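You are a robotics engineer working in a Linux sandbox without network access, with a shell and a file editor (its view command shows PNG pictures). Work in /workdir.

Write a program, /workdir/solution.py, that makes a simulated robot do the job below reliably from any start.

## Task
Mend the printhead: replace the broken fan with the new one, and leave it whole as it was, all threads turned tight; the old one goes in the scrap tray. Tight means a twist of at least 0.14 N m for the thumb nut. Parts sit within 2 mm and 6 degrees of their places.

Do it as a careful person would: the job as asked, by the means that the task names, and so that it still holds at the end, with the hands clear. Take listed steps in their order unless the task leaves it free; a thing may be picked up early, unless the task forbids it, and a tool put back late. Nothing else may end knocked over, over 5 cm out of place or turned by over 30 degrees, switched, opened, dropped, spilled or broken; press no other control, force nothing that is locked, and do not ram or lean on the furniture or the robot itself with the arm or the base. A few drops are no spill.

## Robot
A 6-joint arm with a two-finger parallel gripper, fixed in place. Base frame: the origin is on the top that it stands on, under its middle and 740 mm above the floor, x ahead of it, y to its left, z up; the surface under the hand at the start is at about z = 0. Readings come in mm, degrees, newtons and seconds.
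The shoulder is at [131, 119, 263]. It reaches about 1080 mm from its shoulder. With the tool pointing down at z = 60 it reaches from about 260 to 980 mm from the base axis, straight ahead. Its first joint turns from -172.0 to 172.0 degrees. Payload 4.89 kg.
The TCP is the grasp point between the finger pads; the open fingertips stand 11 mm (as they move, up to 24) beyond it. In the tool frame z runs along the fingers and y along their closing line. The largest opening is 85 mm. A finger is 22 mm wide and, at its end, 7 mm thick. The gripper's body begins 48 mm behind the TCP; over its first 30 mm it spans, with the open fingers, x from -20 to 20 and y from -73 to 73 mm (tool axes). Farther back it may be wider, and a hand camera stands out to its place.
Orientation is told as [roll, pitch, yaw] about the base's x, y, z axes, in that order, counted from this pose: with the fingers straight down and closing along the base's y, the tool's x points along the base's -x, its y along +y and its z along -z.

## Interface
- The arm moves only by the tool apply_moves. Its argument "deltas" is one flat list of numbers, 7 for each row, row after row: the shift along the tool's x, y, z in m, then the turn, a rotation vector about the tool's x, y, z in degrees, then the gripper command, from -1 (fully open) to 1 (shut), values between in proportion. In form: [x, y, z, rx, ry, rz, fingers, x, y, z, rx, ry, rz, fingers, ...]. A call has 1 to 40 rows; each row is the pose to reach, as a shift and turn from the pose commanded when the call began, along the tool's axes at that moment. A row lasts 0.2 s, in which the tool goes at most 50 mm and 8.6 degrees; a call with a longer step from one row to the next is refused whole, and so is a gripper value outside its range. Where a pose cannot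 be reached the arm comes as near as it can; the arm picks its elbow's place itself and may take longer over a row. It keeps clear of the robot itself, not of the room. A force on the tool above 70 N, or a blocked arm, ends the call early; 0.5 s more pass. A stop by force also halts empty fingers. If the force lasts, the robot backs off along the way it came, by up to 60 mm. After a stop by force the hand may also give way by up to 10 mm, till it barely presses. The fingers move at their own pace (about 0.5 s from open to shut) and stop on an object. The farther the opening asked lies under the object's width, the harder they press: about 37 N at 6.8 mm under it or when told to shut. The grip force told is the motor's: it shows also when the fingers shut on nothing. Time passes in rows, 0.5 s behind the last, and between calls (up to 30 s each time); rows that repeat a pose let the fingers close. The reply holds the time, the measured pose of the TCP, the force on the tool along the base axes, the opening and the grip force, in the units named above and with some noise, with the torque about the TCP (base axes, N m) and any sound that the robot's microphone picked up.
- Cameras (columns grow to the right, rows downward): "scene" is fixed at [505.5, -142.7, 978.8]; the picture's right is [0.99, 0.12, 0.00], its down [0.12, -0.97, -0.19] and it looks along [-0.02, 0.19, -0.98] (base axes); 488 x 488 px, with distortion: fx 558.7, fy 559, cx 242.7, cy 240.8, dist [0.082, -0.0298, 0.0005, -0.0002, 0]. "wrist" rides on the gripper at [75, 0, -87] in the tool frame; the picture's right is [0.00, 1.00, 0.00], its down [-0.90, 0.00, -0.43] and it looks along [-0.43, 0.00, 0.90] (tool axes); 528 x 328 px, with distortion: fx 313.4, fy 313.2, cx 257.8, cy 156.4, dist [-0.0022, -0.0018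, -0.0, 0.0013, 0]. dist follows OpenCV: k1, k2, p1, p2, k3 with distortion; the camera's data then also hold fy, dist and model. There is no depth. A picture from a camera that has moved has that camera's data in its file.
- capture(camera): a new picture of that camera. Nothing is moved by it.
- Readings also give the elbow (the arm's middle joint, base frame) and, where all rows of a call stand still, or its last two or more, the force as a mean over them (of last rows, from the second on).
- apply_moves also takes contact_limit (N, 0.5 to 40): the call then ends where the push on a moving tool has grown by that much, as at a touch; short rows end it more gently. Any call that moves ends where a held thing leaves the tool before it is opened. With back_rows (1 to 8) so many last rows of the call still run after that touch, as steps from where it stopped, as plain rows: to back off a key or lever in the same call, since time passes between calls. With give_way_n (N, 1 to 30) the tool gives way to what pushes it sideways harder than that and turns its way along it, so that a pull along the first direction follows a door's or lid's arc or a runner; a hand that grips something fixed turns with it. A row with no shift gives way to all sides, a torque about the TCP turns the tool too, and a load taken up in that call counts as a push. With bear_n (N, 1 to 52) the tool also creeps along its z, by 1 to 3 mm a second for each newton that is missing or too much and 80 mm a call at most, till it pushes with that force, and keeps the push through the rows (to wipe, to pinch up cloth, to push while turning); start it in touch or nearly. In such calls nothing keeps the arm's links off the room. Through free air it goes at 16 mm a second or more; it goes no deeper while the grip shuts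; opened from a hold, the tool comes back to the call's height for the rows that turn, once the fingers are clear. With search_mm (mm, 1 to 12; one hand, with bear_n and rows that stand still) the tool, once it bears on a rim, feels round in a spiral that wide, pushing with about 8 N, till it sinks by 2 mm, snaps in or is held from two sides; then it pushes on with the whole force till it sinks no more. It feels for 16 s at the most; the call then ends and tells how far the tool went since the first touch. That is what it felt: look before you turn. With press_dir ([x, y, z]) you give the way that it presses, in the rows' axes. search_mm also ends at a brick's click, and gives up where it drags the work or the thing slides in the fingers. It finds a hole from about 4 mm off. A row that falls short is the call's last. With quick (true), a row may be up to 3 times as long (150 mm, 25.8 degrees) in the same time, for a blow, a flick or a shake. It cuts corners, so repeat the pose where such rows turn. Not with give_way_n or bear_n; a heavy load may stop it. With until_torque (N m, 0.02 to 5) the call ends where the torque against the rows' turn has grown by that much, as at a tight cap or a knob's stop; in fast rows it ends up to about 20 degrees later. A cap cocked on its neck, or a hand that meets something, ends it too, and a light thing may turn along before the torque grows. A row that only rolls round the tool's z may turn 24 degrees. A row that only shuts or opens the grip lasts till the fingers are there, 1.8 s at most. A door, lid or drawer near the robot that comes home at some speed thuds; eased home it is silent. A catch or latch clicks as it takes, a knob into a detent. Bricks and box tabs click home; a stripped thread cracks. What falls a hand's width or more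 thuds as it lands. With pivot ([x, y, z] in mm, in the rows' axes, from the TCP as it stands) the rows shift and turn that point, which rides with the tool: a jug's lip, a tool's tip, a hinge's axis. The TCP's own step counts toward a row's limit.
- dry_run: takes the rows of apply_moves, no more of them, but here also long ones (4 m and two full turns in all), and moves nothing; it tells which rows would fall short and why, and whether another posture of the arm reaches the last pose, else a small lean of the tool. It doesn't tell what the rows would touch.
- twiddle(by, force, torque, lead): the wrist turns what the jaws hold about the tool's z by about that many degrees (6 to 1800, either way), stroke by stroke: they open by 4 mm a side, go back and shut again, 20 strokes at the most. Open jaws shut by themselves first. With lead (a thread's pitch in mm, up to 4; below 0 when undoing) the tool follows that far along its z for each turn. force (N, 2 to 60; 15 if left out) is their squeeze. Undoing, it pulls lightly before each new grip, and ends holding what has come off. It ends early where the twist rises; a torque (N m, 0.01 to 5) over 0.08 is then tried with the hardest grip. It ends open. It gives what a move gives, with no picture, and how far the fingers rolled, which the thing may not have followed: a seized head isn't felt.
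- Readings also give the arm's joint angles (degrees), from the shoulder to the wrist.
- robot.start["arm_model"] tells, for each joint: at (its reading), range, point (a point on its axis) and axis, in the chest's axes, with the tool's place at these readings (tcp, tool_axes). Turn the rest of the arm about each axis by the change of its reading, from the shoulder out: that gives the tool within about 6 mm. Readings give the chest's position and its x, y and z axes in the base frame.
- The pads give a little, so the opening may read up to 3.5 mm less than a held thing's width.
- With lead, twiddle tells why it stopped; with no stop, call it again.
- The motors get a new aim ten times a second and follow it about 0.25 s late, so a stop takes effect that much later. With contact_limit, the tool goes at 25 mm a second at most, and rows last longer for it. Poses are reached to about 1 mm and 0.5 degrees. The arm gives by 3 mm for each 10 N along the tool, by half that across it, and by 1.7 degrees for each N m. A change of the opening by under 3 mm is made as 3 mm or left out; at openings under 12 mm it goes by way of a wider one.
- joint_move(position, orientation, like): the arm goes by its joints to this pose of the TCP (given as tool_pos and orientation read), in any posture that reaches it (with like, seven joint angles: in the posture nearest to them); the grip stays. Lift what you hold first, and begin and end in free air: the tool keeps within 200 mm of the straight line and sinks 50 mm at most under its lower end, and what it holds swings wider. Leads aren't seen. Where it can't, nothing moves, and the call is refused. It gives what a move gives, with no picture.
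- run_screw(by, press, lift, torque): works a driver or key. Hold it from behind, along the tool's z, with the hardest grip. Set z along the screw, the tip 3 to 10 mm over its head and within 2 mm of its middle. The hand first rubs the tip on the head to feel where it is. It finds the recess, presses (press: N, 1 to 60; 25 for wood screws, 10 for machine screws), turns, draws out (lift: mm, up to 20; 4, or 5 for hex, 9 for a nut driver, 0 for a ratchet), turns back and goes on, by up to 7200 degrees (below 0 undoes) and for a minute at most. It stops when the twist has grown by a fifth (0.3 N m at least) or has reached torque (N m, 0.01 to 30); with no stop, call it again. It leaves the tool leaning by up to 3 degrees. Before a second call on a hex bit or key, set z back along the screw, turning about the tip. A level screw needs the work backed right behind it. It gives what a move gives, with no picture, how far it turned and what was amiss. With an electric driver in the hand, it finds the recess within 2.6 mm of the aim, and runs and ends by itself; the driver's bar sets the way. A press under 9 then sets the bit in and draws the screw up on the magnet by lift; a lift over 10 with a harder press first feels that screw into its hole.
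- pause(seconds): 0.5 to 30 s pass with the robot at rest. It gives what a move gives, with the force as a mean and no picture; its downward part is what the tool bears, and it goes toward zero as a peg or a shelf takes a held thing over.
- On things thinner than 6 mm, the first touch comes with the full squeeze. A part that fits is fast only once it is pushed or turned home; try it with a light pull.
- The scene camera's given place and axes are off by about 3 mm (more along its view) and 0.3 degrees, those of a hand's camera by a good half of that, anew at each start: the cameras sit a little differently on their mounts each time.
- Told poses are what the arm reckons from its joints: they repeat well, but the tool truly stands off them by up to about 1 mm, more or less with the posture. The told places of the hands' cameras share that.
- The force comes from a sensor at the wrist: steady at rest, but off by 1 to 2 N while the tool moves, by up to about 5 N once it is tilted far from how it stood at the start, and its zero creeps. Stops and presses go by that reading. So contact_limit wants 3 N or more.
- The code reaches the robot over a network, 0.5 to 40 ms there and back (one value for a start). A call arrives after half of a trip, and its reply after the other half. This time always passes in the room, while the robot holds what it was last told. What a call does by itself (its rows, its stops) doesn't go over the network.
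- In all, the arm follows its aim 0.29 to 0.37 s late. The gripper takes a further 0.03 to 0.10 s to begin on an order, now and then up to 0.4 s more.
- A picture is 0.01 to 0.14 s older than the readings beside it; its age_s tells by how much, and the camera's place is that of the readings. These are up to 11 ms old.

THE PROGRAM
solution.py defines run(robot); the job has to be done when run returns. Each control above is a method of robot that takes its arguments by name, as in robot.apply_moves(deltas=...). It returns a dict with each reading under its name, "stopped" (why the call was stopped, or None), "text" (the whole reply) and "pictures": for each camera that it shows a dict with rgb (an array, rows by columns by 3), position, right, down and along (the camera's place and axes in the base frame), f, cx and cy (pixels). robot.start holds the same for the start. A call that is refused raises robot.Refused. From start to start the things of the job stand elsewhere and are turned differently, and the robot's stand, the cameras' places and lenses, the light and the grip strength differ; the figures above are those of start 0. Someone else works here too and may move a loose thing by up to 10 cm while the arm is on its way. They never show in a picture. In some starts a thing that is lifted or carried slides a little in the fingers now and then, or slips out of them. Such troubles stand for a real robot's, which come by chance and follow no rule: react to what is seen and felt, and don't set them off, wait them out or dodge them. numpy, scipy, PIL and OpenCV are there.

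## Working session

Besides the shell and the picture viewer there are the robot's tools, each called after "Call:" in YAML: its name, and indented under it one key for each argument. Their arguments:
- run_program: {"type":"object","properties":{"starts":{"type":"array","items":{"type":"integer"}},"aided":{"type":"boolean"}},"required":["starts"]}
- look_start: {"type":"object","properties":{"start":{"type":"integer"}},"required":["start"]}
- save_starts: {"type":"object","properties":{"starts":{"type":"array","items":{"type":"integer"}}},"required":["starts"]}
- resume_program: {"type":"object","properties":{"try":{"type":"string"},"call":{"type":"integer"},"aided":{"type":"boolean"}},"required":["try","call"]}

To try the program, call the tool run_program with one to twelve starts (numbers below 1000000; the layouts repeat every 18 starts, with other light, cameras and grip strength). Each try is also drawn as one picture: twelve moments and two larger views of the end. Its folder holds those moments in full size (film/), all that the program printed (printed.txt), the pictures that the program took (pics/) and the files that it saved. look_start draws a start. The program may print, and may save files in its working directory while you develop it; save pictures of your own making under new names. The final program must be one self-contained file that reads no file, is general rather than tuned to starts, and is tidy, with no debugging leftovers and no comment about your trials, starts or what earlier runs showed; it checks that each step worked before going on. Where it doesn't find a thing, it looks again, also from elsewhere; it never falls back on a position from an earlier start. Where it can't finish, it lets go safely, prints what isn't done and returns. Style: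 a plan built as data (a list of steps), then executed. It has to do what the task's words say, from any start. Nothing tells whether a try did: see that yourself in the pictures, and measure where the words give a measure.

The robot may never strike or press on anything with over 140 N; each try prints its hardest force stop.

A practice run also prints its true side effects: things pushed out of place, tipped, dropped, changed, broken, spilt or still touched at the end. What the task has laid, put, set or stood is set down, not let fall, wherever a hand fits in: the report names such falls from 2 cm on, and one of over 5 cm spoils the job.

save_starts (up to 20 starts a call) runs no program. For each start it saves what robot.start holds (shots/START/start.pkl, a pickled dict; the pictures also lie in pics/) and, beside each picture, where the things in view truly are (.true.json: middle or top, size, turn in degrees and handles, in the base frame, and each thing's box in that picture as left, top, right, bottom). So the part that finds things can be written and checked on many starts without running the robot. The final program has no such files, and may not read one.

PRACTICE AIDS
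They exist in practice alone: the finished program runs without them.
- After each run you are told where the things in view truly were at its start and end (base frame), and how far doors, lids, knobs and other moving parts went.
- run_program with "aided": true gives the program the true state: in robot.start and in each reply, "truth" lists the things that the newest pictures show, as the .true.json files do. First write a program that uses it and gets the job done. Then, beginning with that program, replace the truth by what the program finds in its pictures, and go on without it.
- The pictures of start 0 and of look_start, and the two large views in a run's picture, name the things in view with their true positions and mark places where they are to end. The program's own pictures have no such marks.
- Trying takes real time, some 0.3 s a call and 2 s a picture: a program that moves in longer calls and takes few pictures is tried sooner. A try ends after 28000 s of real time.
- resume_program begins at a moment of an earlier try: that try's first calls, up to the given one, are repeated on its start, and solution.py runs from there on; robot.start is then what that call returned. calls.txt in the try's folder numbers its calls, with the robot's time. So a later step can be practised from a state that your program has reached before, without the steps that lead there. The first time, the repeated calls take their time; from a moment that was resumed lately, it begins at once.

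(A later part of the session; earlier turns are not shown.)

View /tmp/sym.png

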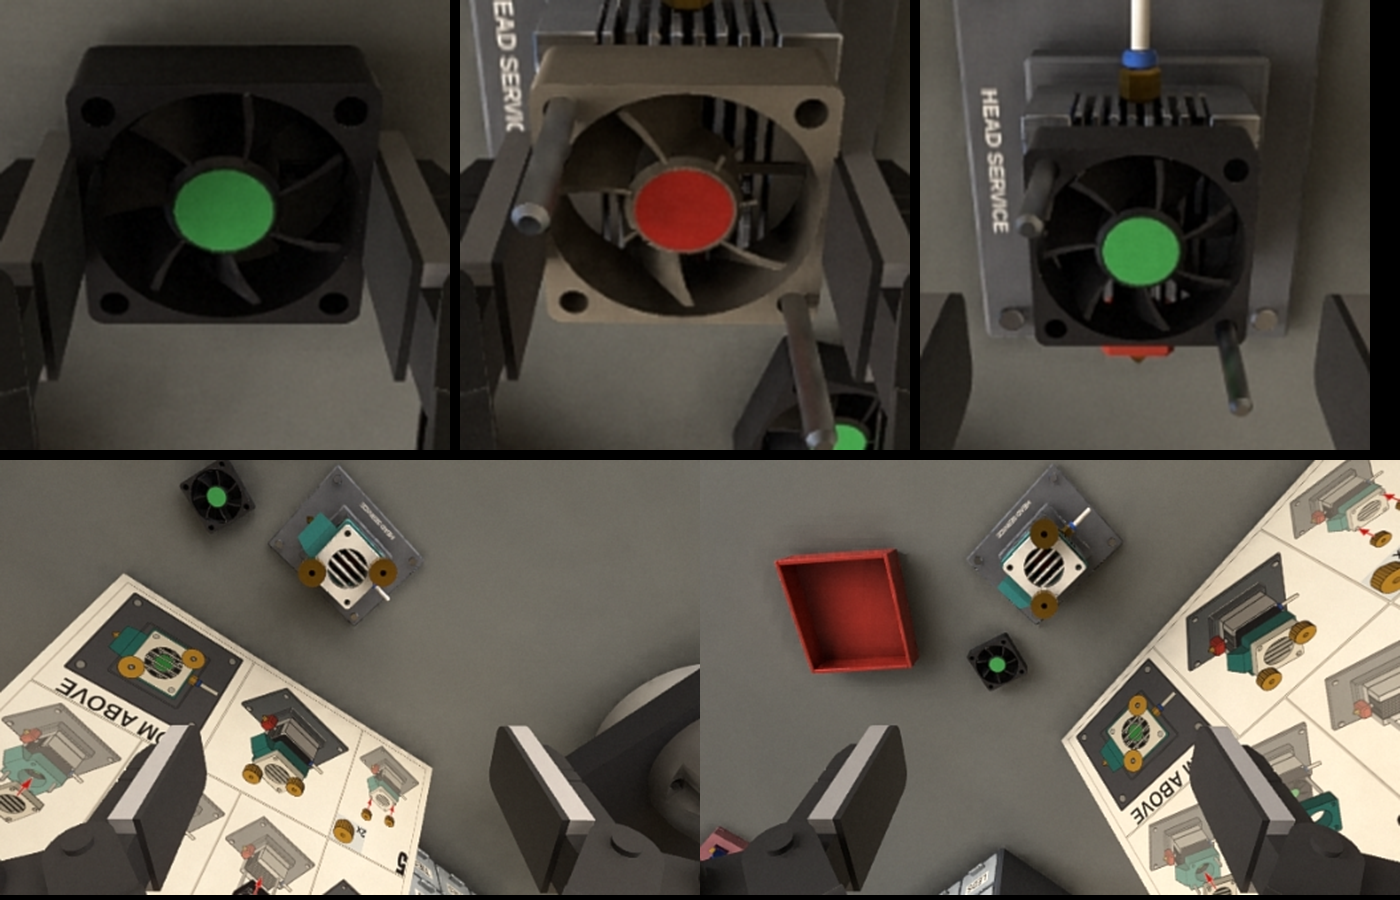

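Call:
run_program:
  starts: [134,135,136,137,138,139,140,141,142,143]

```text
start 134: the program ran to its end; ended at 1016 s after 410 calls; force stops 0; side effects: none; picture: runs/054_start134/film.png
truly, at the start (base frame, mm): new fan middle [634.0, 139.0, 8.0], turned -128.0 degrees; fan duct middle [520.0, 80.0, 68.0], turned 0.0 degrees; fan guard middle [510.0, 80.0, 79.0], turned 0.0 degrees; thumb nut middle [530.0, 100.0, 91.0], turned 0.0 degrees; thumb nut middle [490.0, 60.0, 91.0], turned 0.0 degrees; broken fan middle [510.0, 80.0, 54.0], turned 0.0 degrees; scrap tray top [770.0, 85.0, 4.0], turned 0.0 degrees; leaflet middle [600.0, 383.0, 133.0], turned 5.0 degrees; scrap tray middle [770.0, 85.0, 15.0], turned 0.0 degrees
truly, at the end (base frame, mm): new fan middle [510.0, 80.0, 53.0], turned -90.0 degrees; fan duct middle [519.0, 80.0, 68.0], turned 0.0 degrees; fan guard middle [510.0, 80.0, 79.0], turned 0.0 degrees; thumb nut middle [530.0, 100.0, 91.0], turned 11.0 degrees; thumb nut middle [490.0, 60.0, 91.0], turned 28.0 degrees; broken fan middle [771.0, 85.0, 12.0], turned 0.0 degrees; scrap tray top [770.0, 85.0, 4.0], turned 0.0 degrees; leaflet middle [600.0, 383.0, 133.0], turned 5.0 degrees; scrap tray middle [770.0, 85.0, 15.0], turned 0.0 degrees
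done: find the printhead
done: feel the bench's height
done: measure the printhead
done: find the scrap tray
done: find the new fan
done: note what else stands on the bench
done: undo the first nut
done: lay the first nut aside
done: undo the second nut
done: lay the second nut aside
done: take the guard off
done: take the duct off
done: put the broken fan in the scrap tray
done: fit the new fan
done: fit the duct
done: fit the guard
done: screw the first nut on
done: screw the second nut on
done: tighten the first nut
done: tighten the second nut
done: inspect the printhead

start 135: the program ran to its end; ended at 1083 s after 476 calls; force stops 0; side effects: none; picture: runs/054_start135/film.png
truly, at the start (base frame, mm): new fan middle [547.0, -369.0, 8.0], turned -9.0 degrees; fan duct middle [424.0, -311.0, 68.0], turned -45.0 degrees; fan guard middle [417.0, -304.0, 79.0], turned -45.0 degrees; thumb nut middle [445.0, -304.0, 91.0], turned -45.0 degrees; thumb nut middle [389.0, -304.0, 91.0], turned -45.0 degrees; broken fan middle [417.0, -304.0, 54.0], turned -45.0 degrees; scrap tray top [605.0, -484.0, 4.0], turned -45.0 degrees; scrap tray middle [605.0, -484.0, 15.0], turned -45.0 degrees
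truly, at the end (base frame, mm): new fan middle [417.0, -304.0, 53.0], turned -45.0 degrees; fan duct middle [424.0, -311.0, 68.0], turned -45.0 degrees; fan guard middle [418.0, -304.0, 79.0], turned -45.0 degrees; thumb nut middle [445.0, -304.0, 91.0], turned -47.0 degrees; thumb nut middle [389.0, -304.0, 91.0], turned -18.0 degrees; broken fan middle [605.0, -485.0, 12.0], turned -45.0 degrees; scrap tray top [605.0, -484.0, 4.0], turned -45.0 degrees; leaflet middle [586.0, -76.0, 133.0], turned -40.0 degrees; scrap tray middle [605.0, -484.0, 15.0], turned -45.0 degrees
done: find the printhead
done: feel the bench's height
done: measure the printhead
done: find the scrap tray
done: find the new fan
done: note what else stands on the bench
done: undo the first nut
done: lay the first nut aside
done: undo the second nut
done: lay the second nut aside
done: take the guard off
done: take the duct off
done: put the broken fan in the scrap tray
fit the new fan: the new fan is not where it was
done: fit the new fan
done: fit the duct
done: fit the guard
done: screw the first nut on
done: screw the second nut on
done: tighten the first nut
done: tighten the second nut
done: inspect the printhead

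start 136: the program ran to its end; ended at 1018 s after 364 calls; force stops 0; side effects: none; picture: runs/054_start136/film.png
truly, at the start (base frame, mm): new fan middle [197.0, 811.0, 8.0], turned 66.0 degrees; fan duct middle [180.0, 680.0, 68.0], turned -90.0 degrees; fan guard middle [180.0, 690.0, 79.0], turned -90.0 degrees; thumb nut middle [200.0, 670.0, 91.0], turned -90.0 degrees; thumb nut middle [160.0, 710.0, 91.0], turned -90.0 degrees; broken fan middle [180.0, 690.0, 54.0], turned -90.0 degrees; scrap tray top [185.0, 430.0, 4.0], turned -90.0 degrees; scrap tray middle [185.0, 430.0, 15.0], turned -90.0 degrees
truly, at the end (base frame, mm): new fan middle [180.0, 690.0, 53.0], turned 90.0 degrees; fan duct middle [180.0, 681.0, 68.0], turned -90.0 degrees; fan guard middle [180.0, 690.0, 79.0], turned -90.0 degrees; thumb nut middle [200.0, 670.0, 91.0], turned 27.0 degrees; thumb nut middle [160.0, 710.0, 91.0], turned -67.0 degrees; broken fan middle [185.0, 430.0, 12.0], turned -90.0 degrees; scrap tray top [185.0, 430.0, 4.0], turned -90.0 degrees; scrap tray middle [185.0, 430.0, 15.0], turned -90.0 degrees; leaflet middle [496.0, 594.0, 133.0], turned -82.0 degrees
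done: find the printhead
done: feel the bench's height
done: measure the printhead
done: find the scrap tray
done: find the new fan
done: note what else stands on the bench
done: undo the first nut
done: lay the first nut aside
done: undo the second nut
done: lay the second nut aside
done: take the guard off
done: take the duct off
done: put the broken fan in the scrap tray
done: fit the new fan
done: fit the duct
done: fit the guard
done: screw the first nut on
done: screw the second nut on
done: tighten the first nut
done: tighten the second nut
done: inspect the printhead

start 137: the program ran to its end; ended at 1053 s after 400 calls; force stops 0; side effects: none; picture: runs/054_start137/film.png
truly, at the start (base frame, mm): new fan middle [312.0, -306.0, 8.0], turned 84.0 degrees; fan duct middle [424.0, -240.0, 68.0], turned -45.0 degrees; fan guard middle [417.0, -233.0, 79.0], turned -45.0 degrees; thumb nut middle [445.0, -233.0, 91.0], turned -45.0 degrees; thumb nut middle [389.0, -233.0, 91.0], turned -45.0 degrees; broken fan middle [417.0, -233.0, 54.0], turned -45.0 degrees; scrap tray top [557.0, -392.0, 4.0], turned -99.0 degrees; leaflet middle [624.0, 21.0, 133.0], turned -52.0 degrees
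truly, at the end (base frame, mm): new fan middle [418.0, -233.0, 53.0], turned 135.0 degrees; fan duct middle [424.0, -240.0, 68.0], turned -45.0 degrees; fan guard middle [417.0, -234.0, 79.0], turned -45.0 degrees; thumb nut middle [445.0, -233.0, 91.0], turned -33.0 degrees; thumb nut middle [389.0, -233.0, 91.0], turned -21.0 degrees; broken fan middle [558.0, -394.0, 12.0], turned -99.0 degrees; scrap tray top [557.0, -392.0, 4.0], turned -99.0 degrees; scrap tray middle [557.0, -392.0, 15.0], turned -99.0 degrees; leaflet middle [624.0, 21.0, 133.0], turned -52.0 degrees
done: find the printhead
done: feel the bench's height
done: measure the printhead
done: find the scrap tray
done: find the new fan
done: note what else stands on the bench
done: undo the first nut
done: lay the first nut aside
done: undo the second nut
done: lay the second nut aside
done: take the guard off
done: take the duct off
done: put the broken fan in the scrap tray
done: fit the new fan
done: fit the duct
done: fit the guard
done: screw the first nut on
done: screw the second nut on
done: tighten the first nut
done: tighten the second nut
done: inspect the printhead

start 138: the program ran to its end; ended at 1124 s after 435 calls; force stops 0; side effects: none; picture: runs/054_start138/film.png
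truly, at the start (base frame, mm): new fan middle [67.0, 725.0, 8.0], turned -50.0 degrees; fan duct middle [180.0, 781.0, 68.0], turned -90.0 degrees; fan guard middle [180.0, 790.0, 79.0], turned -90.0 degrees; thumb nut middle [200.0, 770.0, 91.0], turned -90.0 degrees; thumb nut middle [160.0, 810.0, 91.0], turned -90.0 degrees; broken fan middle [180.0, 790.0, 54.0], turned -90.0 degrees; scrap tray top [185.0, 530.0, 4.0], turned -90.0 degrees; thing middle [504.0, 330.0, 83.0], turned 90.0 degrees
truly, at the end (base frame, mm): new fan middle [179.0, 790.0, 53.0], turned 0.0 degrees; fan duct middle [179.0, 781.0, 68.0], turned -90.0 degrees; fan guard middle [180.0, 790.0, 79.0], turned -90.0 degrees; thumb nut middle [200.0, 770.0, 91.0], turned -67.0 degrees; thumb nut middle [160.0, 810.0, 91.0], turned -135.0 degrees; broken fan middle [184.0, 530.0, 12.0], turned -89.0 degrees; scrap tray top [185.0, 530.0, 4.0], turned -90.0 degrees; leaflet middle [475.0, 788.0, 133.0], turned -93.0 degrees; scrap tray middle [185.0, 530.0, 15.0], turned -90.0 degrees
done: find the printhead
done: feel the bench's height
done: measure the printhead
done: find the scrap tray
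done: find the new fan
done: note what else stands on the bench
done: undo the first nut
done: lay the first nut aside
undo the second nut: the part slipped out of the fingers
done: undo the second nut
done: lay the second nut aside
done: take the guard off
done: take the duct off
done: put the broken fan in the scrap tray
done: fit the new fan
done: fit the duct
done: fit the guard
done: screw the first nut on
done: screw the second nut on
done: tighten the first nut
done: tighten the second nut
done: inspect the printhead

start 139: the program ran to its end; ended at 1129 s after 468 calls; force stops 0; side effects: none; picture: runs/054_start139/film.png
truly, at the start (base frame, mm): new fan middle [37.0, 780.0, 8.0], turned -125.0 degrees; fan duct middle [180.0, 781.0, 68.0], turned -90.0 degrees; fan guard middle [180.0, 790.0, 79.0], turned -90.0 degrees; thumb nut middle [200.0, 770.0, 91.0], turned -90.0 degrees; thumb nut middle [160.0, 810.0, 91.0], turned -90.0 degrees; broken fan middle [180.0, 790.0, 54.0], turned -90.0 degrees; scrap tray top [186.0, 556.0, 4.0], turned 69.0 degrees; thing middle [504.0, 330.0, 83.0], turned 90.0 degrees
truly, at the end (base frame, mm): new fan middle [179.0, 790.0, 53.0], turned -90.0 degrees; fan duct middle [180.0, 781.0, 68.0], turned -90.0 degrees; fan guard middle [180.0, 790.0, 79.0], turned -90.0 degrees; thumb nut middle [200.0, 770.0, 91.0], turned -67.0 degrees; thumb nut middle [160.0, 810.0, 91.0], turned 14.0 degrees; broken fan middle [186.0, 557.0, 12.0], turned -111.0 degrees; scrap tray top [186.0, 556.0, 4.0], turned 69.0 degrees; leaflet middle [423.0, 803.0, 133.0], turned -87.0 degrees; scrap tray middle [186.0, 556.0, 15.0], turned 69.0 degrees
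done: find the printhead
done: feel the bench's height
done: measure the printhead
done: find the scrap tray
done: find the new fan
done: note what else stands on the bench
done: undo the first nut
done: lay the first nut aside
done: undo the second nut
done: lay the second nut aside
take the guard off: the part slipped out of the fingers
take the guard off: the guard is not where it was
done: take the guard off
done: take the duct off
done: put the broken fan in the scrap tray
done: fit the new fan
done: fit the duct
done: fit the guard
done: screw the first nut on
done: screw the second nut on
done: tighten the first nut
done: tighten the second nut
done: inspect the printhead

start 140: the program ran to its end; ended at 1105 s after 437 calls; force stops 0; side effects: none; picture: runs/054_start140/film.png
truly, at the start (base frame, mm): new fan middle [530.0, -29.0, 8.0], turned -150.0 degrees; fan duct middle [470.0, 80.0, 68.0], turned 0.0 degrees; fan guard middle [460.0, 80.0, 79.0], turned 0.0 degrees; thumb nut middle [480.0, 100.0, 91.0], turned 0.0 degrees; thumb nut middle [440.0, 60.0, 91.0], turned 0.0 degrees; broken fan middle [460.0, 80.0, 54.0], turned 0.0 degrees; scrap tray top [720.0, 85.0, 4.0], turned 0.0 degrees
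truly, at the end (base frame, mm): new fan middle [460.0, 80.0, 53.0], turned -90.0 degrees; fan duct middle [469.0, 80.0, 68.0], turned 0.0 degrees; fan guard middle [460.0, 80.0, 79.0], turned 0.0 degrees; thumb nut middle [480.0, 100.0, 91.0], turned 69.0 degrees; thumb nut middle [440.0, 60.0, 91.0], turned 17.0 degrees; broken fan middle [721.0, 85.0, 12.0], turned -1.0 degrees; scrap tray top [720.0, 85.0, 4.0], turned 0.0 degrees; leaflet middle [455.0, 327.0, 133.0], turned 19.0 degrees; scrap tray middle [720.0, 85.0, 15.0], turned 0.0 degrees
done: find the printhead
done: feel the bench's height
done: measure the printhead
done: find the scrap tray
done: find the new fan
done: note what else stands on the bench
done: undo the first nut
done: lay the first nut aside
done: undo the second nut
done: lay the second nut aside
done: take the guard off
done: take the duct off
done: put the broken fan in the scrap tray
done: fit the new fan
done: fit the duct
done: fit the guard
screw the first nut on: the nut 1 is not where it was
done: screw the first nut on
done: screw the second nut on
done: tighten the first nut
done: tighten the second nut
done: inspect the printhead

start 141: the program ran to its end; ended at 1014 s after 357 calls; force stops 0; side effects: none; picture: runs/054_start141/film.png
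truly, at the start (base frame, mm): new fan middle [232.0, 647.0, 8.0], turned 93.0 degrees; fan duct middle [180.0, 781.0, 68.0], turned -90.0 degrees; fan guard middle [180.0, 790.0, 79.0], turned -90.0 degrees; thumb nut middle [200.0, 770.0, 91.0], turned -90.0 degrees; thumb nut middle [160.0, 810.0, 91.0], turned -90.0 degrees; broken fan middle [180.0, 790.0, 54.0], turned -90.0 degrees; scrap tray top [185.0, 530.0, 4.0], turned -90.0 degrees
truly, at the end (base frame, mm): new fan middle [180.0, 790.0, 53.0], turned 90.0 degrees; fan duct middle [180.0, 781.0, 68.0], turned -90.0 degrees; fan guard middle [180.0, 791.0, 79.0], turned -90.0 degrees; thumb nut middle [200.0, 770.0, 91.0], turned -72.0 degrees; thumb nut middle [160.0, 810.0, 91.0], turned 59.0 degrees; broken fan middle [185.0, 530.0, 12.0], turned -90.0 degrees; scrap tray top [185.0, 530.0, 4.0], turned -90.0 degrees; scrap tray middle [185.0, 530.0, 15.0], turned -90.0 degrees; leaflet middle [513.0, 742.0, 133.0], turned -91.0 degrees
done: find the printhead
done: feel the bench's height
done: measure the printhead
done: find the scrap tray
done: find the new fan
done: note what else stands on the bench
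done: undo the first nut
done: lay the first nut aside
done: undo the second nut
done: lay the second nut aside
done: take the guard off
done: take the duct off
done: put the broken fan in the scrap tray
done: fit the new fan
done: fit the duct
done: fit the guard
done: screw the first nut on
done: screw the second nut on
done: tighten the first nut
done: tighten the second nut
done: inspect the printhead

start 142: the program ran to its end; ended at 1062 s after 393 calls; force stops 0; side effects: none; picture: runs/054_start142/film.png
truly, at the start (base frame, mm): new fan middle [442.0, 214.0, 8.0], turned 61.0 degrees; fan duct middle [520.0, 80.0, 68.0], turned 0.0 degrees; fan guard middle [510.0, 80.0, 79.0], turned 0.0 degrees; thumb nut middle [530.0, 100.0, 91.0], turned 0.0 degrees; thumb nut middle [490.0, 60.0, 91.0], turned 0.0 degrees; broken fan middle [510.0, 80.0, 54.0], turned 0.0 degrees; scrap tray top [770.0, 85.0, 4.0], turned 0.0 degrees; leaflet middle [603.0, 389.0, 133.0], turned 0.0 degrees; scrap tray middle [770.0, 85.0, 15.0], turned 0.0 degrees
truly, at the end (base frame, mm): new fan middle [510.0, 80.0, 53.0], turned 90.0 degrees; fan duct middle [519.0, 80.0, 68.0], turned 0.0 degrees; fan guard middle [510.0, 80.0, 79.0], turned 0.0 degrees; thumb nut middle [530.0, 100.0, 91.0], turned 18.0 degrees; thumb nut middle [490.0, 60.0, 91.0], turned 21.0 degrees; broken fan middle [771.0, 85.0, 12.0], turned 0.0 degrees; scrap tray top [770.0, 85.0, 4.0], turned 0.0 degrees; scrap tray middle [770.0, 85.0, 15.0], turned 0.0 degrees; leaflet middle [603.0, 389.0, 133.0], turned 0.0 degrees
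done: find the printhead
done: feel the bench's height
done: measure the printhead
done: find the scrap tray
done: find the new fan
done: note what else stands on the bench
done: undo the first nut
done: lay the first nut aside
done: undo the second nut
done: lay the second nut aside
done: take the guard off
done: take the duct off
done: put the broken fan in the scrap tray
done: fit the new fan
done: fit the duct
fit the guard: the part slipped out of the fingers
done: fit the guard
done: screw the first nut on
done: screw the second nut on
done: tighten the first nut
done: tighten the second nut
done: inspect the printhead

start 143: the program ran to its end; ended at 1023 s after 482 calls; force stops 0; side effects: none; picture: runs/054_start143/film.png
truly, at the start (base frame, mm): new fan middle [96.0, -481.0, 8.0], turned 154.0 degrees; fan duct middle [180.0, -419.0, 68.0], turned -90.0 degrees; fan guard middle [180.0, -410.0, 79.0], turned -90.0 degrees; thumb nut middle [200.0, -430.0, 91.0], turned -90.0 degrees; thumb nut middle [160.0, -390.0, 91.0], turned -90.0 degrees; broken fan middle [180.0, -410.0, 54.0], turned -90.0 degrees; scrap tray top [274.0, -517.0, 4.0], turned 30.0 degrees
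truly, at the end (base frame, mm): new fan middle [180.0, -410.0, 53.0], turned 180.0 degrees; fan duct middle [180.0, -420.0, 68.0], turned -90.0 degrees; fan guard middle [180.0, -410.0, 79.0], turned -90.0 degrees; thumb nut middle [200.0, -430.0, 91.0], turned -76.0 degrees; thumb nut middle [160.0, -390.0, 91.0], turned -70.0 degrees; broken fan middle [273.0, -517.0, 12.0], turned -60.0 degrees; scrap tray top [274.0, -517.0, 4.0], turned 30.0 degrees; scrap tray middle [274.0, -517.0, 15.0], turned 30.0 degrees; leaflet middle [495.0, -481.0, 133.0], turned -92.0 degrees
done: find the printhead
done: feel the bench's height
done: measure the printhead
done: find the scrap tray
done: find the new fan
done: note what else stands on the bench
done: undo the first nut
done: lay the first nut aside
done: undo the second nut
done: lay the second nut aside
done: take the guard off
done: take the duct off
done: put the broken fan in the scrap tray
done: fit the new fan
done: fit the duct
done: fit the guard
done: screw the first nut on
done: screw the second nut on
done: tighten the first nut
done: tighten the second nut
done: inspect the printhead
```

View /workdir/runs/054_start139/film.png

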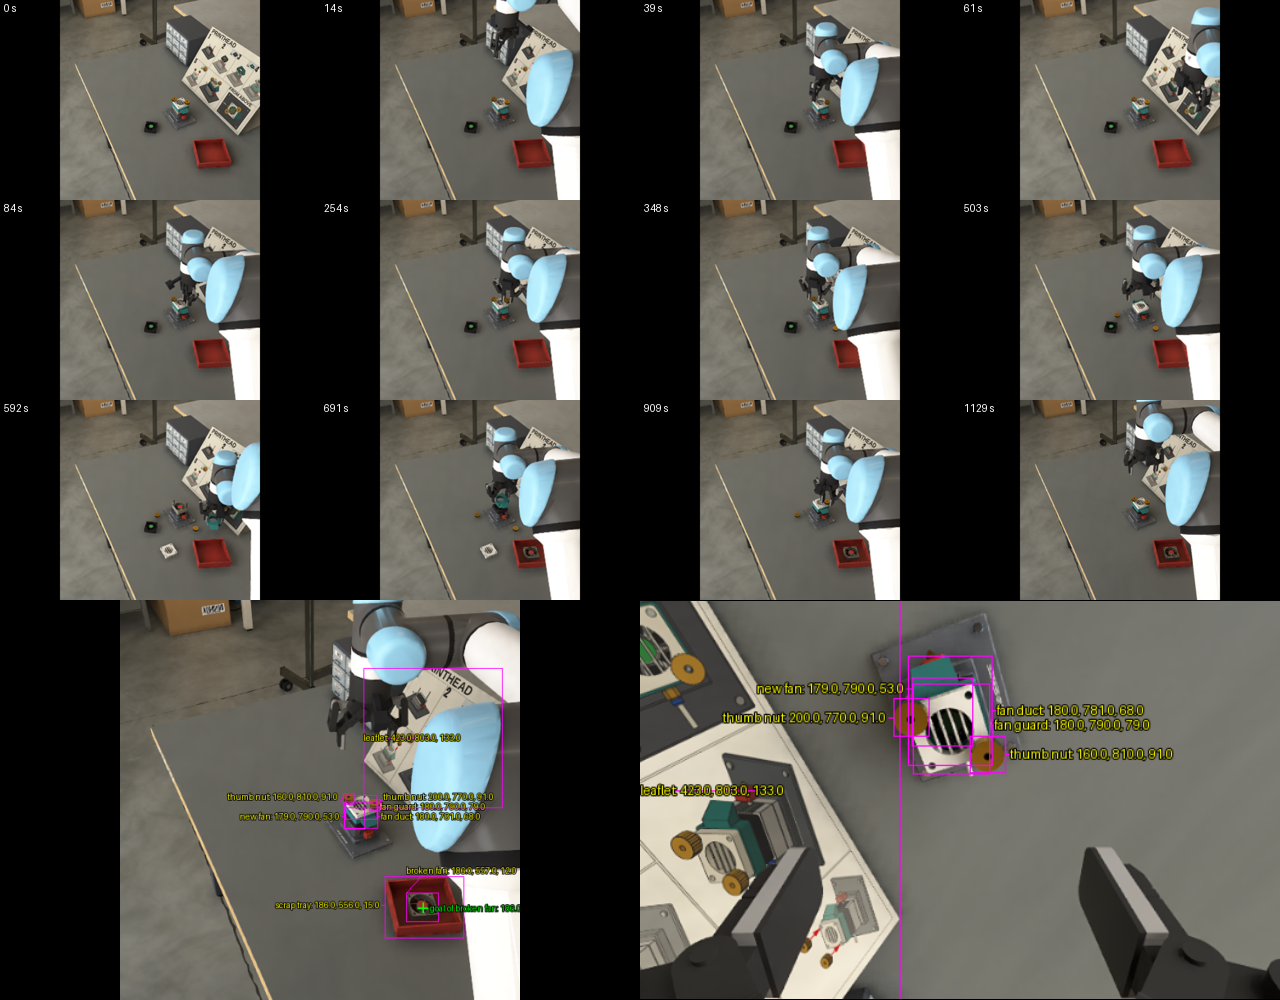

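```bash
cd /workdir; diff solution.py runs/054_start139/solution.py && diff solution.py runs/046_start126/solution.py && echo "same as the tried file"; grep -n -E "open\(|pickle|truth|\.load\(|imread|savez|imwrite" solution.py | head; grep -E "^(import|from) " solution.py; for d in runs/046_start* runs/054_start*; do n=$(grep -c "slipped" $d/printed.txt); o=$(grep -v "^done:" $d/printed.txt | tr '\n' ';'); [ -n "$o" ] && echo "$d slips=$n :: $o"; done
```

```text
same as the tried file
import copy
import functools
import itertools
import math
from collections import namedtuple
import cv2
import numpy as np
from scipy import ndimage
from scipy.spatial import ConvexHull
from scipy.spatial.transform import Rotation
runs/046_start124 slips=2 :: screw the first nut on: the part slipped out of the fingers;screw the first nut on: the part slipped out of the fingers;
runs/054_start135 slips=0 :: fit the new fan: the new fan is not where it was;
runs/054_start138 slips=1 :: undo the second nut: the part slipped out of the fingers;
runs/054_start139 slips=1 :: take the guard off: the part slipped out of the fingers;take the guard off: the guard is not where it was;
runs/054_start140 slips=0 :: screw the first nut on: the nut 1 is not where it was;
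runs/054_start142 slips=1 :: fit the guard: the part slipped out of the fingers;
```

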